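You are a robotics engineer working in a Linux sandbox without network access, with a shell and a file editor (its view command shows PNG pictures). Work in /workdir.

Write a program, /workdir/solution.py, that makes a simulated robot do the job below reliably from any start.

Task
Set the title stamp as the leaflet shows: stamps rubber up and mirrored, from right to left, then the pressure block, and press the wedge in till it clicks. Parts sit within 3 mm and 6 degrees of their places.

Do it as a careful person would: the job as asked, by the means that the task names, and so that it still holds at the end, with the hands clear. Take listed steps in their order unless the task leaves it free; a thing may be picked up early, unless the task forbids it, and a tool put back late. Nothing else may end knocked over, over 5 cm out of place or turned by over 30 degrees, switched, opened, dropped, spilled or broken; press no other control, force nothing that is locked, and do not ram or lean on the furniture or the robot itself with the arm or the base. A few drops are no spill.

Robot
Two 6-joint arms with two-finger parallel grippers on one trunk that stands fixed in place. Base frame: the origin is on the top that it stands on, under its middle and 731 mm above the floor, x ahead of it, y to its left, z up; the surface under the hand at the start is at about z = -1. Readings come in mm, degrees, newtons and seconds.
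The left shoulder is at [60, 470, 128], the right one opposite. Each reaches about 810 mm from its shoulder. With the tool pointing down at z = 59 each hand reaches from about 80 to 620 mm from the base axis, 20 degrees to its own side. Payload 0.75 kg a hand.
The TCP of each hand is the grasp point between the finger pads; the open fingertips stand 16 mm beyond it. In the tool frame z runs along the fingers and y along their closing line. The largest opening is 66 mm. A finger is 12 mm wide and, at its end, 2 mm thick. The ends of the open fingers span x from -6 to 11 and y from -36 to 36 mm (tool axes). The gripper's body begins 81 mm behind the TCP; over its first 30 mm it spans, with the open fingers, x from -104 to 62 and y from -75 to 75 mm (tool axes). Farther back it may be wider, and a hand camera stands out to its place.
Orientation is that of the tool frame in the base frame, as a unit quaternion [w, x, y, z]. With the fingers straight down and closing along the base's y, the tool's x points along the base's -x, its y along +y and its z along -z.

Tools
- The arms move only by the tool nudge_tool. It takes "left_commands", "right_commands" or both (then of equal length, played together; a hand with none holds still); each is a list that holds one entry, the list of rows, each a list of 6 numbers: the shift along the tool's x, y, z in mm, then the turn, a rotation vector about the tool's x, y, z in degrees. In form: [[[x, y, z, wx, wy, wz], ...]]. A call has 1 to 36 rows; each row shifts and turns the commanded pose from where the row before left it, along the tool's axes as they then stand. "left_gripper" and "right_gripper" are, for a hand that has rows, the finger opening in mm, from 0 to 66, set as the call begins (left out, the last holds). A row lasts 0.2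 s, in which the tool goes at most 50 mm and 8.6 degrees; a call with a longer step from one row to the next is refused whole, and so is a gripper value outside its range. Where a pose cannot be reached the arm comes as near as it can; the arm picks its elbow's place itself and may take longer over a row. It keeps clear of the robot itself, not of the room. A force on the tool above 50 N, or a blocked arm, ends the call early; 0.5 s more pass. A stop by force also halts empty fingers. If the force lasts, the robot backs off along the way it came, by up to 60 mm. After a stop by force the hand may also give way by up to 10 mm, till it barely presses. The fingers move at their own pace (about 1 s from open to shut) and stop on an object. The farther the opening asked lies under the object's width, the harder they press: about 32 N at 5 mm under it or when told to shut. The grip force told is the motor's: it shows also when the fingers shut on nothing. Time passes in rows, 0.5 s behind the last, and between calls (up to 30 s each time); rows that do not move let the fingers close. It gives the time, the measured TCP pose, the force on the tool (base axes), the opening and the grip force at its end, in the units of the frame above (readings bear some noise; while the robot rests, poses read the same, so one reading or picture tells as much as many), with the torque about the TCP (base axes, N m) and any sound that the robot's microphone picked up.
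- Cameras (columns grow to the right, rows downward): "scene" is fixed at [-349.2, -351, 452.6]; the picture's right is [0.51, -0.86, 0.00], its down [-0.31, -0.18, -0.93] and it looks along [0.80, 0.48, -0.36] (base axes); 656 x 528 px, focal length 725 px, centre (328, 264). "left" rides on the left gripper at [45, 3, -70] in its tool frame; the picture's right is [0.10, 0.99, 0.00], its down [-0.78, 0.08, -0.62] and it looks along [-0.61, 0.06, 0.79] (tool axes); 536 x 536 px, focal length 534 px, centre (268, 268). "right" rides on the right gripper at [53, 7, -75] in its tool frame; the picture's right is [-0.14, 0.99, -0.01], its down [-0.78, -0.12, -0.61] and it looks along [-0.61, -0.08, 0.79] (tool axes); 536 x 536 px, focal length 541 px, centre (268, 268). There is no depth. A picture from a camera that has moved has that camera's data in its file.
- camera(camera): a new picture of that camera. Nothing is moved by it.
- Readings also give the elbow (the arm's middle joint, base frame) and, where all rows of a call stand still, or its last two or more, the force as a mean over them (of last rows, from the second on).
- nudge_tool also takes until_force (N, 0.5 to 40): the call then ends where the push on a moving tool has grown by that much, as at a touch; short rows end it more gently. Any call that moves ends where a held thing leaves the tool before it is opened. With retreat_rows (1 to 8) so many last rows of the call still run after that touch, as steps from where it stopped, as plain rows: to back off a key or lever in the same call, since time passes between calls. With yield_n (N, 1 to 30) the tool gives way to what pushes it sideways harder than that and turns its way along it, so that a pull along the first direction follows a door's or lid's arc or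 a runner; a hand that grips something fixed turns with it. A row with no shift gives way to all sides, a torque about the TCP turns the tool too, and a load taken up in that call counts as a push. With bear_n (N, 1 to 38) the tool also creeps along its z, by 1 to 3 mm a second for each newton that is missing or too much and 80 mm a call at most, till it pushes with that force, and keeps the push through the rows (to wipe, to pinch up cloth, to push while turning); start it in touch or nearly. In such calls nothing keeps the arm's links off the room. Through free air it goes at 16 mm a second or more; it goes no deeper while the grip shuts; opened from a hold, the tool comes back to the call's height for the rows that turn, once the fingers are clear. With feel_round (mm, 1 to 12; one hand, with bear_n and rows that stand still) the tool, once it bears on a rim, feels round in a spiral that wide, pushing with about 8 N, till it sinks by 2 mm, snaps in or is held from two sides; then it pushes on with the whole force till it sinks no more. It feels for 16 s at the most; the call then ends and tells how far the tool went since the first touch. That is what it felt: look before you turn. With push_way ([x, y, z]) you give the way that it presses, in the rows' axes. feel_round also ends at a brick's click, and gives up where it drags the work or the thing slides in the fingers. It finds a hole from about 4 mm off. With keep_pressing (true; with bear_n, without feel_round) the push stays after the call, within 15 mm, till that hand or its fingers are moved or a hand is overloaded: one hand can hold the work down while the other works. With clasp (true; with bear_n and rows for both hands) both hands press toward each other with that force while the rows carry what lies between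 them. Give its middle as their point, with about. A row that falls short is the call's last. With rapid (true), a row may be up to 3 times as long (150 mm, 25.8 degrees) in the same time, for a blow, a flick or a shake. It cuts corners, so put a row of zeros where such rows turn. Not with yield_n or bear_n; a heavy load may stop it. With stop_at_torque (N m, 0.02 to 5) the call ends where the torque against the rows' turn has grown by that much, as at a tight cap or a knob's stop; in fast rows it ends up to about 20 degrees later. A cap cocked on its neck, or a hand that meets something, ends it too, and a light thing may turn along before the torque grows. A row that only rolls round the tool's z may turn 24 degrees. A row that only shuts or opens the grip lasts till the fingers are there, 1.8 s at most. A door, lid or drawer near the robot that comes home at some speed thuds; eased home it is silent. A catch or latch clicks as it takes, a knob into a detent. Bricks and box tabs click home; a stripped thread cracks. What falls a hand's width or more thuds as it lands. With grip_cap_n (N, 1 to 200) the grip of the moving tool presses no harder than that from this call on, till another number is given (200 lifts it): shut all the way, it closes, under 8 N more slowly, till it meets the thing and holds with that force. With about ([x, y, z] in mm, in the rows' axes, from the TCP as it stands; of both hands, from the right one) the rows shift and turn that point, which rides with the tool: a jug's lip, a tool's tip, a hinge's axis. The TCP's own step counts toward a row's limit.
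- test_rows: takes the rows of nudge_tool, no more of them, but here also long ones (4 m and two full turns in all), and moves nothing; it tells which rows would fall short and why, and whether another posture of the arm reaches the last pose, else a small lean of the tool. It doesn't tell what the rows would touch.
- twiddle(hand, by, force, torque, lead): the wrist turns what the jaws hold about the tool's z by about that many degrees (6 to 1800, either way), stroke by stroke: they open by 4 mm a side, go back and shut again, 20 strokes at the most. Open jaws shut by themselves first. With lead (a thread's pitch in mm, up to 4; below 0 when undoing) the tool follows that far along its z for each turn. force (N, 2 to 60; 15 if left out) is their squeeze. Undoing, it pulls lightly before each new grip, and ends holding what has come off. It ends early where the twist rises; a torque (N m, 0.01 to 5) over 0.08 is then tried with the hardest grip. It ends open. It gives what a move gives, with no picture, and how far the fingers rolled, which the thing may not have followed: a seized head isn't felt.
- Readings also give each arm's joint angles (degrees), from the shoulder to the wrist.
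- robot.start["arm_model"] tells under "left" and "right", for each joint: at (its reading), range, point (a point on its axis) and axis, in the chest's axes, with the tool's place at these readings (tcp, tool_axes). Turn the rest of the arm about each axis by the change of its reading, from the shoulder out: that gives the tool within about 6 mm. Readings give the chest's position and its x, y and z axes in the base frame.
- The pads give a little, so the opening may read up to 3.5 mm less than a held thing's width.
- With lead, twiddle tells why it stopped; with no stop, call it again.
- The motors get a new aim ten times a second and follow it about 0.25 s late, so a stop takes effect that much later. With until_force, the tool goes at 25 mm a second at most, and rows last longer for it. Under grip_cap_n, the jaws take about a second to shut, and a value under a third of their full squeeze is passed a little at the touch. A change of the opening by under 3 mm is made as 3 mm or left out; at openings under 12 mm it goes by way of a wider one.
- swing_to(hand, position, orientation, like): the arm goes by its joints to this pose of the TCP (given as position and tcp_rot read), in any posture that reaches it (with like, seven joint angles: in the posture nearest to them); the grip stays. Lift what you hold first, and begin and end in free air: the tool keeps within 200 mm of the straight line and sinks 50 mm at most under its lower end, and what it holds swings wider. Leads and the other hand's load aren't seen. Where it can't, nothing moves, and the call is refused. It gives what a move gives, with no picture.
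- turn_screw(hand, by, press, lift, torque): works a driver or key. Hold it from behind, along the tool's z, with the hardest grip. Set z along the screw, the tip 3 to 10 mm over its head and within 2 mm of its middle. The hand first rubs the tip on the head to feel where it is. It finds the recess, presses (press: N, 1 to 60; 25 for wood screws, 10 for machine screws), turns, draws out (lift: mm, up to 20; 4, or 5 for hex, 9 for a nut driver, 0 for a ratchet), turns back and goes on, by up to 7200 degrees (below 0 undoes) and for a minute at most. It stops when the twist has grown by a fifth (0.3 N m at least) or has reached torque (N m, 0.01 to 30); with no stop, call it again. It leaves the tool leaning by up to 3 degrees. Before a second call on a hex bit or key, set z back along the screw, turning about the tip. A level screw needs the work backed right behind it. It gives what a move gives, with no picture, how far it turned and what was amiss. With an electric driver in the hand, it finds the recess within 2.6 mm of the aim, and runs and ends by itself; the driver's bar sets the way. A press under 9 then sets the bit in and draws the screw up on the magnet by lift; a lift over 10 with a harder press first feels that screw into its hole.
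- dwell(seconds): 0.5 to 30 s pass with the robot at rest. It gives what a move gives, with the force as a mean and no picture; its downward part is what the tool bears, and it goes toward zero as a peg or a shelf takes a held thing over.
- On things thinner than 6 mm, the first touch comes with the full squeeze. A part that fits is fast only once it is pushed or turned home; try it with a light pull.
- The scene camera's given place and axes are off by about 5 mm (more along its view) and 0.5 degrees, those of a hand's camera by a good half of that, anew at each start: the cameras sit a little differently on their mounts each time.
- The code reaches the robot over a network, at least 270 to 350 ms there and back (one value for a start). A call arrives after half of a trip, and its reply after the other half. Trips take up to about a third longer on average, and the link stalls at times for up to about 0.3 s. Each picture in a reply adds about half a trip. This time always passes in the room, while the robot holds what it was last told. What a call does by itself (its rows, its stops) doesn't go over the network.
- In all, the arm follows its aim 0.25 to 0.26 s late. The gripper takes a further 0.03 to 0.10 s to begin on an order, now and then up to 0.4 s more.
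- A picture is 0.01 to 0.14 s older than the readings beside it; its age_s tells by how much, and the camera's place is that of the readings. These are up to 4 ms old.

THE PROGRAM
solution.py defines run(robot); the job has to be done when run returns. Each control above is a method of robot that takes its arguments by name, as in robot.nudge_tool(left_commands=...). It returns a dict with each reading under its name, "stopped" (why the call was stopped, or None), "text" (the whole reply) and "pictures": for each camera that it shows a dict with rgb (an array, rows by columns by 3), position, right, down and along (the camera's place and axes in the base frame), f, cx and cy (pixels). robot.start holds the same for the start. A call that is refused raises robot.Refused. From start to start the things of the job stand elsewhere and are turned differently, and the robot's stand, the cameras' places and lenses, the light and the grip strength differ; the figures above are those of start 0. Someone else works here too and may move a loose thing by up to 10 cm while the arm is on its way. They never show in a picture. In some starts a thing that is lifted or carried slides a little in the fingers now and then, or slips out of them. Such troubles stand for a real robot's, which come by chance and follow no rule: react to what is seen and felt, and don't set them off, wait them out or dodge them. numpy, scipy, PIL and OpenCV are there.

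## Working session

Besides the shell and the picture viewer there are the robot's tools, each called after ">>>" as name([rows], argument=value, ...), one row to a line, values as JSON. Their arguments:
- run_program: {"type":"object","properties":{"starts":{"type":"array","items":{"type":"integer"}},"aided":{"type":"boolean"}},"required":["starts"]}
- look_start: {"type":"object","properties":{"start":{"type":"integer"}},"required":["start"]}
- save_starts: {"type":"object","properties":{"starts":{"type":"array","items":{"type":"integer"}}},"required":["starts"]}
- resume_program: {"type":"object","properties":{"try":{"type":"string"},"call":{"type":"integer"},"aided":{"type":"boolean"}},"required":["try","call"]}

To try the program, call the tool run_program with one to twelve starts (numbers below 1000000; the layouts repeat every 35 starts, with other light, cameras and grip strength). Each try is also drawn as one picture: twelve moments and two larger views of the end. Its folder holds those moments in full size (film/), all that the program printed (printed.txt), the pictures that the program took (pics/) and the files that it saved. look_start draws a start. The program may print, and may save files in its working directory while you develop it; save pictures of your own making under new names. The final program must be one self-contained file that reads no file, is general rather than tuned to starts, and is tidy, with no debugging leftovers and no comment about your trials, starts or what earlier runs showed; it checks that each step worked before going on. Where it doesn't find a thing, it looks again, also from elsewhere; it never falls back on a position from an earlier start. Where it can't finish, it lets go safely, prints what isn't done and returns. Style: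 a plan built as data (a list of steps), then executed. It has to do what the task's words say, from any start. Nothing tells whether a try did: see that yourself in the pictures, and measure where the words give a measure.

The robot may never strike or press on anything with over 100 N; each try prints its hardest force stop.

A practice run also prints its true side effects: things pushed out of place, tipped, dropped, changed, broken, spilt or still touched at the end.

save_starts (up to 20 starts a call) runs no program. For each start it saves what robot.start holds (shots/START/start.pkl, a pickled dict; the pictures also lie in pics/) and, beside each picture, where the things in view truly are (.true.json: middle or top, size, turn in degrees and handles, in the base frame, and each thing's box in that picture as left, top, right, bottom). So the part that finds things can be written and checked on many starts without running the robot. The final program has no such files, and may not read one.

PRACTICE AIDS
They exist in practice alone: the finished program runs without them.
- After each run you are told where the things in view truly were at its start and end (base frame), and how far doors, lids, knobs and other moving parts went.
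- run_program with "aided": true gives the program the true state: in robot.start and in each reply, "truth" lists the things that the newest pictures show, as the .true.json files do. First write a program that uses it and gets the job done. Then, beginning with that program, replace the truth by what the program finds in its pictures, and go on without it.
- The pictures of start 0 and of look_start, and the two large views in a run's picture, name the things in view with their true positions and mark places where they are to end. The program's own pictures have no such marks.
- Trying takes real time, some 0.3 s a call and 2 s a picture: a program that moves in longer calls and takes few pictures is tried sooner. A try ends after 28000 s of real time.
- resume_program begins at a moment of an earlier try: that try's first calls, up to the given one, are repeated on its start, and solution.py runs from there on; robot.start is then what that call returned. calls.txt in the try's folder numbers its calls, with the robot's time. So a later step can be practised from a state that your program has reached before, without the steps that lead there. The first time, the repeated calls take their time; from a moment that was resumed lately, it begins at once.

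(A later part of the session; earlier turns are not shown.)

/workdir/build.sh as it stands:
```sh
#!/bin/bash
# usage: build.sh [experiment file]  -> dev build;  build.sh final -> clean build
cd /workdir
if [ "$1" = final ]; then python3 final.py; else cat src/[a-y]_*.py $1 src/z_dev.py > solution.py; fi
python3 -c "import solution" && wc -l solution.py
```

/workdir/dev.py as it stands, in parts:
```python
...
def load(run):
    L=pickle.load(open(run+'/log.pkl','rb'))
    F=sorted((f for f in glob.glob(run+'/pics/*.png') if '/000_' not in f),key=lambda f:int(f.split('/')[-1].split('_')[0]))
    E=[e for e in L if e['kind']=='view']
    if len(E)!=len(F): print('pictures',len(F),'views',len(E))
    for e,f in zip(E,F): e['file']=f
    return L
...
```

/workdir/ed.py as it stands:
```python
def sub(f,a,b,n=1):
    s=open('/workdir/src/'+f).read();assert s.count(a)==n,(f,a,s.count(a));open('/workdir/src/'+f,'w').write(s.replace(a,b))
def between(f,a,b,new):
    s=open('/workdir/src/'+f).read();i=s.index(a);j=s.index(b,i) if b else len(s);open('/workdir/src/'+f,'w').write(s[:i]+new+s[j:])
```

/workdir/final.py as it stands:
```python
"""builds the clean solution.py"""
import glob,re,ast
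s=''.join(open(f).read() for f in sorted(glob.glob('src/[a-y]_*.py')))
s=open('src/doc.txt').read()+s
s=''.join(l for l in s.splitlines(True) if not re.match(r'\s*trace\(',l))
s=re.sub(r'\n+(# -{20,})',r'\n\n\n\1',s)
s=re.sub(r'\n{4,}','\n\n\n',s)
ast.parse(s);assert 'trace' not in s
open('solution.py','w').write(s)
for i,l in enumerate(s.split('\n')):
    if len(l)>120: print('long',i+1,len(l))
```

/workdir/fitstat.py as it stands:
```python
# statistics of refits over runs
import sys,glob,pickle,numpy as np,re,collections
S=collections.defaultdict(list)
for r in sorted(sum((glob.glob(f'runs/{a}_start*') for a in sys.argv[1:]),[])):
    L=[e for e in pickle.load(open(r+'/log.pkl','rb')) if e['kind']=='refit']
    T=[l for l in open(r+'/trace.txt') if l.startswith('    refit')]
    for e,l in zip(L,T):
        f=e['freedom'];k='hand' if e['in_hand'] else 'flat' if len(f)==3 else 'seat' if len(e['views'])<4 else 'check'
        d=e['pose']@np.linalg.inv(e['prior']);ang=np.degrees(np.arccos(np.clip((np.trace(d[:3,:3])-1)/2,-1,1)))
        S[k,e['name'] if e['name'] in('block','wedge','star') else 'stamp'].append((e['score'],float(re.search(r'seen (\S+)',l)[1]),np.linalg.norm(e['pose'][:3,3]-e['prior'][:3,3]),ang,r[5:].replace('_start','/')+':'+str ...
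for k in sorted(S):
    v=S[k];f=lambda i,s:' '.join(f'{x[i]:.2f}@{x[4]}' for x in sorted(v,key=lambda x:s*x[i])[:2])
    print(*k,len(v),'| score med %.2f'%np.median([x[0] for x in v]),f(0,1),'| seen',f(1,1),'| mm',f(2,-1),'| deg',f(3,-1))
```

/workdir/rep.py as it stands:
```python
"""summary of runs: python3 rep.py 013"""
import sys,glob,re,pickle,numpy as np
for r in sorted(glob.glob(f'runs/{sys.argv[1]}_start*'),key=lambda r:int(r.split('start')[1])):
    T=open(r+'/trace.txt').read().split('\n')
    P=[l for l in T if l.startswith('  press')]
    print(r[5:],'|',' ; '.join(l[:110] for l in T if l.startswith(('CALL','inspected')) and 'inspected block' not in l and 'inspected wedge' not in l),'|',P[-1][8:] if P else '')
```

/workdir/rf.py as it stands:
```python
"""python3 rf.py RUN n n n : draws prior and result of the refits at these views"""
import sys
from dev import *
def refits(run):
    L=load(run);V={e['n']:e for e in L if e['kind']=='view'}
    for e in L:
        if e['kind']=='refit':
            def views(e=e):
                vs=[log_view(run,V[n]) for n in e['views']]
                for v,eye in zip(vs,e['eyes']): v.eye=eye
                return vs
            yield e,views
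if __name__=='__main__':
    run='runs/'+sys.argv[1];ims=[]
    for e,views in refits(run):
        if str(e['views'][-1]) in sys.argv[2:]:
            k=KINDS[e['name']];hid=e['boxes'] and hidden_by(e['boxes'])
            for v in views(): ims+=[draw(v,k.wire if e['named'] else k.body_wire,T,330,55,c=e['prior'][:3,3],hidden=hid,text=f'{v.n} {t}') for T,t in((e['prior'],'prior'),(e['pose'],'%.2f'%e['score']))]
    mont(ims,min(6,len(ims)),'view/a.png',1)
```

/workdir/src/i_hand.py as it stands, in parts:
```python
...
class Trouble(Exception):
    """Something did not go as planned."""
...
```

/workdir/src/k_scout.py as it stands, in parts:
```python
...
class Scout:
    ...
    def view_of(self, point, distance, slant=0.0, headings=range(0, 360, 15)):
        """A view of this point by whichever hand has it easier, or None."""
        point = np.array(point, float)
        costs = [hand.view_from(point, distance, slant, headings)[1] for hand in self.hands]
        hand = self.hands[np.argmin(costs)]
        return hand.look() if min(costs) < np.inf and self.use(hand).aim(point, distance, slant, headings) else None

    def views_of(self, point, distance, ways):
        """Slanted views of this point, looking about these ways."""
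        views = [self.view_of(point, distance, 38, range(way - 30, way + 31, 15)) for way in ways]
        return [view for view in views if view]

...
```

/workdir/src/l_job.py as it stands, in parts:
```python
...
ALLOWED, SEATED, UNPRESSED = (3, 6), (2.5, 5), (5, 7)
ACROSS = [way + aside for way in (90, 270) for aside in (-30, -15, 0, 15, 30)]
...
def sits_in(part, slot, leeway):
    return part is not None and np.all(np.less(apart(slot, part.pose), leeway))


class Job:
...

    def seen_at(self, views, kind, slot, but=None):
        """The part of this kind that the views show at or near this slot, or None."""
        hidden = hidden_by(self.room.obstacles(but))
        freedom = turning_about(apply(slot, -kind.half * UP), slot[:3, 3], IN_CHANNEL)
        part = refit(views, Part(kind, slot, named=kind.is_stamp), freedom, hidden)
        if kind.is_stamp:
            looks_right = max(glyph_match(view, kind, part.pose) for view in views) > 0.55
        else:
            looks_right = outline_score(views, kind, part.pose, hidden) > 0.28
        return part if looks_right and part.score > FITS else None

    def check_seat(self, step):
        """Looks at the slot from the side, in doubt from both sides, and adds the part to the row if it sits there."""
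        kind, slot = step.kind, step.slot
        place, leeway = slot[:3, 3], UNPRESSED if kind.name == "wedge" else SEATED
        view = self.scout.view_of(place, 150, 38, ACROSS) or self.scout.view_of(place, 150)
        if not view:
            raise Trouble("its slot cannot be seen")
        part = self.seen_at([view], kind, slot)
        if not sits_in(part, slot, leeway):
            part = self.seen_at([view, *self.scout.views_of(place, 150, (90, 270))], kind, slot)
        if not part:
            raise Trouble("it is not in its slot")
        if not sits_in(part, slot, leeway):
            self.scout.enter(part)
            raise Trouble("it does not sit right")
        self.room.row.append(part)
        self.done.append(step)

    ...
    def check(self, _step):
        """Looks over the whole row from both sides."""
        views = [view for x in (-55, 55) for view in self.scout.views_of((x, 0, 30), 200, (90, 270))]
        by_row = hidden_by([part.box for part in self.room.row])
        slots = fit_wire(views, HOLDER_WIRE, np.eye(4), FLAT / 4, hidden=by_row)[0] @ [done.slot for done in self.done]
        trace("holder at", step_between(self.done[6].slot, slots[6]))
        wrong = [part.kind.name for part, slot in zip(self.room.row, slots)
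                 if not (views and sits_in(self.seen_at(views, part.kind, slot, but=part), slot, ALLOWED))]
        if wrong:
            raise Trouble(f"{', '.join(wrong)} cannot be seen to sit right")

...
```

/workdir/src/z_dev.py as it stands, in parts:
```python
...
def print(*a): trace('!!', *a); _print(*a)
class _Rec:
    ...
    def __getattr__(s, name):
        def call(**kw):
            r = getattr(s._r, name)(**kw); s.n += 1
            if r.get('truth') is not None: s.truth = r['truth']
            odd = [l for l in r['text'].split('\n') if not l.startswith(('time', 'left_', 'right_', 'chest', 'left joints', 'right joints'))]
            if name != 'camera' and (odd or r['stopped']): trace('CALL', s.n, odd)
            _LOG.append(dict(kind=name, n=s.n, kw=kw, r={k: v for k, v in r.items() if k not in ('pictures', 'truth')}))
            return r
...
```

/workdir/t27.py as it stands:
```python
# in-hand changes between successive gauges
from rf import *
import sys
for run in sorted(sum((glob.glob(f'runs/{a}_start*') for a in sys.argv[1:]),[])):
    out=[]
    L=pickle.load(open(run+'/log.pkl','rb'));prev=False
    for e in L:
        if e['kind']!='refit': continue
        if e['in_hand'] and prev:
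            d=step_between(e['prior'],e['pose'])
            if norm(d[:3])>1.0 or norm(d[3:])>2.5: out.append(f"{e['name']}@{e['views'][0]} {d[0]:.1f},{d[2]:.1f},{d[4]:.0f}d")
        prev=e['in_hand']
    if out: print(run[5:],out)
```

```bash
cd /workdir && python3 fitstat.py 029 | cut -c1-220; python3 t27.py 029; grep -c "no grid" runs/029*/trace.txt | tr '\n' ' ' | sed 's#runs/029_start##g;s#/trace.txt##g'; echo; for s in 55 56; do grep -B3 -A6 "held up" runs/029_start$s/trace.txt | cut -c1-110; done; grep -h "holder at" runs/029*/trace.txt | cut -c11-26 | tr '\n' ' '; python3 rep.py 029 | cut -c1-200
```

```text
check block 12 | score med 0.88 0.70@029/50:376 0.78@029/56:473 | seen 0.50@029/55:460 0.51@029/48:426 | mm 0.61@029/51:476 0.51@029/57:433 | deg 1.51@029/51:476 1.07@029/57:433
check stamp 120 | score med 0.82 0.64@029/53:422 0.64@029/53:422 | seen 0.53@029/50:376 0.53@029/51:476 | mm 0.72@029/50:376 0.66@029/54:412 | deg 1.67@029/50:376 1.64@029/54:412
check star 12 | score med 0.91 0.83@029/51:476 0.84@029/54:412 | seen 0.55@029/48:426 0.63@029/84:579 | mm 0.41@029/84:579 0.37@029/56:473 | deg 0.22@029/48:426 0.21@029/52:422
check wedge 12 | score med 0.76 0.69@029/56:473 0.70@029/55:460 | seen 0.56@029/53:422 0.70@029/50:376 | mm 1.36@029/84:579 1.28@029/56:473 | deg 4.73@029/54:412 4.24@029/55:460
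flat block 28 | score med 0.87 0.78@029/59:314 0.80@029/58:332 | seen 1.00@029/48:323 1.00@029/48:325 | mm 0.55@029/84:472 0.31@029/51:375 | deg 0.56@029/52:315 0.51@029/57:322
flat stamp 249 | score med 0.92 0.01@029/51:254 0.76@029/54:53 | seen 0.73@029/84:179 0.74@029/84:177 | mm 0.82@029/54:254 0.75@029/50:168 | deg 10.31@029/57:187 4.17@029/53:186
flat star 24 | score med 0.82 0.66@029/53:242 0.70@029/54:233 | seen 0.91@029/52:238 1.00@029/48:239 | mm 0.66@029/51:286 0.57@029/54:233 | deg 1.45@029/57:233 1.30@029/50:238
flat wedge 45 | score med 0.90 0.20@029/84:523 0.71@029/48:378 | seen 1.00@029/48:359 1.00@029/48:361 | mm 5.12@029/84:523 1.18@029/53:369 | deg 0.94@029/57:388 0.62@029/48:374
hand block 40 | score med 0.88 0.68@029/55:347 0.77@029/57:328 | seen 0.52@029/50:315 0.53@029/50:317 | mm 2.52@029/55:347 1.51@029/59:320 | deg 2.94@029/55:347 1.66@029/58:341
hand stamp 369 | score med 0.89 0.66@029/84:211 0.68@029/54:224 | seen 0.58@029/50:198 0.58@029/50:200 | mm 2.21@029/51:205 1.58@029/84:183 | deg 2.97@029/84:213 2.31@029/56:87
hand star 36 | score med 0.83 0.63@029/53:246 0.70@029/55:265 | seen 0.63@029/50:244 0.63@029/50:246 | mm 0.96@029/48:248 0.83@029/54:239 | deg 2.30@029/48:248 1.40@029/58:244
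hand wedge 59 | score med 0.95 0.66@029/54:378 0.76@029/57:403 | seen 0.50@029/58:370 0.50@029/58:375 | mm 3.27@029/54:355 1.82@029/56:424 | deg 3.10@029/54:355 2.96@029/55:405
seat block 12 | score med 0.86 0.74@029/51:396 0.81@029/52:341 | seen 0.44@029/57:342 0.44@029/58:354 | mm 2.29@029/55:358 1.08@029/52:341 | deg 0.84@029/58:354 0.78@029/55:358
seat stamp 121 | score med 0.83 0.66@029/54:184 0.70@029/54:112 | seen 0.52@029/51:142 0.53@029/48:139 | mm 2.92@029/84:275 2.48@029/58:160 | deg 3.38@029/84:249 3.18@029/55:139
seat star 12 | score med 0.84 0.69@029/59:258 0.77@029/54:251 | seen 0.54@029/55:278 0.55@029/48:261 | mm 2.19@029/52:259 1.60@029/55:278 | deg 0.71@029/57:257 0.59@029/48:261
seat wedge 12 | score med 0.85 0.73@029/54:389 0.75@029/57:411 | seen 0.53@029/55:432 0.59@029/84:567 | mm 1.92@029/58:382 1.54@029/59:364 | deg 1.23@029/50:358 0.83@029/84:567
029_start48 ['N@108 0.5,-1.0,-1d', 'F@229 1.0,-0.9,2d']
029_start50 ['O@89 0.9,-0.7,2d']
029_start51 ['O@205 0.3,2.2,0d', 'M@319 0.3,1.1,-0d']
029_start53 ['F@223 0.5,1.5,-0d']
029_start54 ['wedge@355 2.4,2.2,3d']
029_start55 ['block@347 -1.5,2.0,-1d', 'wedge@405 -0.6,0.2,-3d']
029_start56 ['wedge@443 -1.0,0.5,1d']
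029_start58 ['wedge@372 0.6,0.4,2d']
029_start84 ['T@213 -0.1,-0.7,3d']
48:0 50:0 51:0 52:0 53:0 54:0 55:0 56:0 57:0 58:0 59:0 84:1 
  rim [-0.28  0.42 15.61 -0.    0.09  0.25]
  in [ 4.15  2.63 11.31  0.67 -1.57  0.29] [-1.8, 5.6, 12.7]
    refit [414] wedge [ 0.02  0.06 -0.06 -0.05  0.21  0.07] 0.92 of 0.97 0.91 0.97 0.97 0.97 0.97 0.92 seen 0.
!! wedge: the left hand is held up on its way down
    refit [419] wedge [ 0.06  0.02 -0.03 -0.03  0.28  0.04] 0.93 of 0.96 0.91 0.92 0.96 0.96 0.96 0.93 seen 0.
    refit [424] wedge [ 0.05  0.    0.01 -0.01  0.19  0.01] 0.91 of 0.95 0.90 0.81 0.95 0.95 0.94 0.91 seen 0.
  rim [ 0.36 -1.12 15.11  0.04  0.18 -0.23]
  in [ 2.19 -0.02  1.43  0.26 -0.46 -0.02] [0.4, 0.5, 1.4]
  slid [ 2.19  0.37  1.1   0.11 -0.19  0.17] [-3.7, 7.7, 3.8]
    refit [432] wedge [-0.3   0.16  1.29  0.01  0.03 -0.13] 0.90 of 0.90 0.69 0.90 0.91 0.91 0.67 0.55 seen 0.
    refit [135] T [-0.1   0.23  0.01 -0.92 -0.12  0.18] 0.90 of 0.90 0.50 0.90 0.90 0.76 0.41 0.85 seen 0.60 p
SNAP 7 135 insert
    refit [137] T [ 0.04  0.04  0.02 -0.05  0.09  0.01] 0.93 of 0.93 0.46 0.48 0.93 0.59 0.57 0.93 seen 0.60 p
!! T: the right hand is held up on its way down
    refit [142] T [ 0.01  0.01 -0.01 -0.03  0.03  0.01] 0.93 of 0.94 0.44 0.47 0.67 0.62 0.65 0.93 seen 0.60 p
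    refit [147] T [ 0.02  0.    0.01 -0.01 -0.02 -0.  ] 0.90 of 0.90 0.50 0.90 0.90 0.67 0.67 0.90 seen 0.59 p
  rim [-1.41  0.86 14.09 -0.13 -0.12 -0.1 ]
  in [-1.57  1.01  3.09  0.33  0.39 -0.02] [5.5, 11.8, -0.8]
  slid [0.8  0.1  2.65 0.21 0.78 0.12] [5.2, 9.2, -0.9]
    refit [159] T [ 0.13  0.07 -0.83 -0.14  0.8   0.05] 0.84 of 0.83 0.65 0.72 0.84 0.84 0.36 0.74 seen 0.75 p
[ 0.25 -0.12  0. [ 0.36  0.53  0. [ 0.22  0.26  0. [-0.07  0.26  0. [-0.09  0.31  0. [ 0.33  0.11  0. [ 0.36  0.32  0. [0.14 0.44 0.    [ 0.4  -0.28  0. [ 0.19  0.39  0. [0.26 0.03 0.    [0.39 0.48 0.    029_start48 | CALL 413 ['heard: snap'] | 14.00 [-0.24 -0.24 -2.21] [-1.0, 3.8, 18.9]
029_start50 | CALL 366 ['heard: snap'] | 6.00 [ 0.07 -0.34 -1.88] [-1.4, 2.5, 9.9]
029_start51 | CALL 465 ['heard: snap'] | 4.00 [-0.08 -0.35 -0.67] [1.1, -1.1, 8.6]
029_start52 | CALL 410 ['heard: snap'] | 18.00 [-0.69  0.08 -1.71] [0.5, 0.8, 22.7]
029_start53 | CALL 410 ['heard: snap'] | 14.00 [-0.09  0.45 -1.89] [0.4, -0.8, 17.0]
029_start54 | CALL 400 ['heard: snap'] | 8.00 [ 0.07  0.83 -1.85] [-0.5, -0.3, 12.1]
029_start55 | CALL 448 ['heard: snap'] | 18.00 [-0.78 -0.06 -1.77] [0.0, 0.7, 20.5]
029_start56 | CALL 462 ['heard: snap'] | 10.00 [ 0.01 -0.44 -1.77] [0.8, -0.1, 15.7]
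029_start57 | CALL 421 ['heard: snap'] | 10.00 [-0.61  0.58 -2.  ] [-0.2, 1.5, 14.8]
029_start58 | CALL 392 ['heard: snap'] | 10.00 [ 0.02  0.06 -2.2 ] [-1.0, 1.8, 12.0]
029_start59 | CALL 378 ['heard: snap'] | 10.00 [-0.32  0.14 -1.93] [2.5, -3.0, 14.6]
029_start84 | CALL 1 ['head pan, tilt: [-2.9, 57.4]'] ; CALL 2 ['head pan, tilt: [-2.9, 57.4]'] ; CALL 3 ['head pan, tilt: [-2.9, 57.4]'] ; CALL 5 ['head pan, tilt: [-2.9, 57.4]'] ; CALL 7 ['head pan,
```

```bash
cd /workdir && grep -l "head pan" runs/0*/trace.txt | tr '\n' ' '; python3 - <<'E'
import pickle
L=pickle.load(open('/workdir/runs/029_start84/log.pkl','rb'));print(L[0]['r'].keys())
E
cat > e1.py <<'E'
from ed import *
between('l_job.py','    def check_seat(self','        if not part:','''    def found_at(self, views, kind, slot, leeway, but=None):
        """As seen_at, but unless the part sits within the leeway it takes closer views from both sides as well."""
        part = self.seen_at(views, kind, slot, but)
        if sits_in(part, slot, leeway):
            return part
        return self.seen_at(views + self.scout.views_of(slot[:3, 3], 150, (90, 270)), kind, slot, but)

    def check_seat(self, step):
        """Looks at the slot from the side, and adds the part to the row if it sits there."""
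        slot, leeway = step.slot, UNPRESSED if step.kind.name == "wedge" else SEATED
        view = self.scout.view_of(slot[:3, 3], 150, 38, ACROSS) or self.scout.view_of(slot[:3, 3], 150)
        if not view:
            raise Trouble("its slot cannot be seen")
        part = self.found_at([view], step.kind, slot, leeway)
''')
sub('l_job.py','''        by_row = hidden_by''','''        if not views:
            raise Trouble("no camera can be brought to it")
        by_row = hidden_by''')
sub('l_job.py','if not (views and sits_in(self.seen_at(views, part.kind, slot, but=part), slot, ALLOWED))]','if not sits_in(self.found_at(views, part.kind, slot, ALLOWED, but=part), slot, ALLOWED)]')
sub('l_job.py','def seen_at(self, views, kind, slot, but=None):','def seen_at(self, views, kind, slot, but):')
sub('z_dev.py',"'chest', 'left joints'","'chest', 'head pan', 'left joints'")
E
python3 e1.py; ./build.sh; python3 -c "
import random;random.seed(5)
print([35*random.randrange(100,28000)+l for l in (25,26,27,28,29,30,31,32,33,34,0,1)])"
```

```text
runs/029_start84/trace.txt dict_keys(['stopped', 'text', 'time', 'left_position', 'left_tcp_rot', 'left_contact_force', 'left_ft_torque', 'left_finger_gap', 'left_finger_force', 'left_joint angles', 'left_elbow', 'right_position', 'right_tcp_rot', 'right_contact_force', 'right_ft_torque', 'right_finger_gap', 'right_finger_force', 'right_joint angles', 'right_elbow', 'chest position', 'chest axes', 'head pan, tilt', 'arm_model'])
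1816 solution.py
[717910, 296476, 854237, 414708, 915489, 795370, 968621, 852072, 751308, 611414, 36750, 967261]
```

```bash
cd /workdir && python3 - <<'E'
import pickle,json,glob
for r in ('029_start84','020_start49','020_start14'):
    s=pickle.load(open(f'/workdir/runs/{r}/log.pkl','rb'))[0]['r'];print(r,s.get('head pan, tilt'),s['chest position'],[f.split('/')[-1] for f in glob.glob(f'/workdir/runs/{r}/pics/000*png')])
for f in sorted(glob.glob('/workdir/shots/*/start.pkl')):
    s=pickle.load(open(f,'rb'))
    if 'head pan, tilt' in s: print(f,list(s['pictures']))
E
python3 -c "
import cv2;a=cv2.imread('/workdir/runs/029_start84/film.png');print(a.shape);cv2.imwrite('/workdir/view/a.png',cv2.resize(a,None,fx=1400/a.shape[1],fy=1400/a.shape[1],interpolation=cv2.INTER_AREA))"
```

```text
029_start84 [-2.9, 57.4] [0.1, 0.1, 128.0] ['000_scene.png', '000_left.png', '000_right.png']
020_start49 None [-0.2, -0.0, 128.1] ['000_scene.png', '000_left.png', '000_right.png']
020_start14 None [0.2, 0.1, 128.0] ['000_scene.png', '000_left.png', '000_right.png']
(1000, 1280, 3)
```

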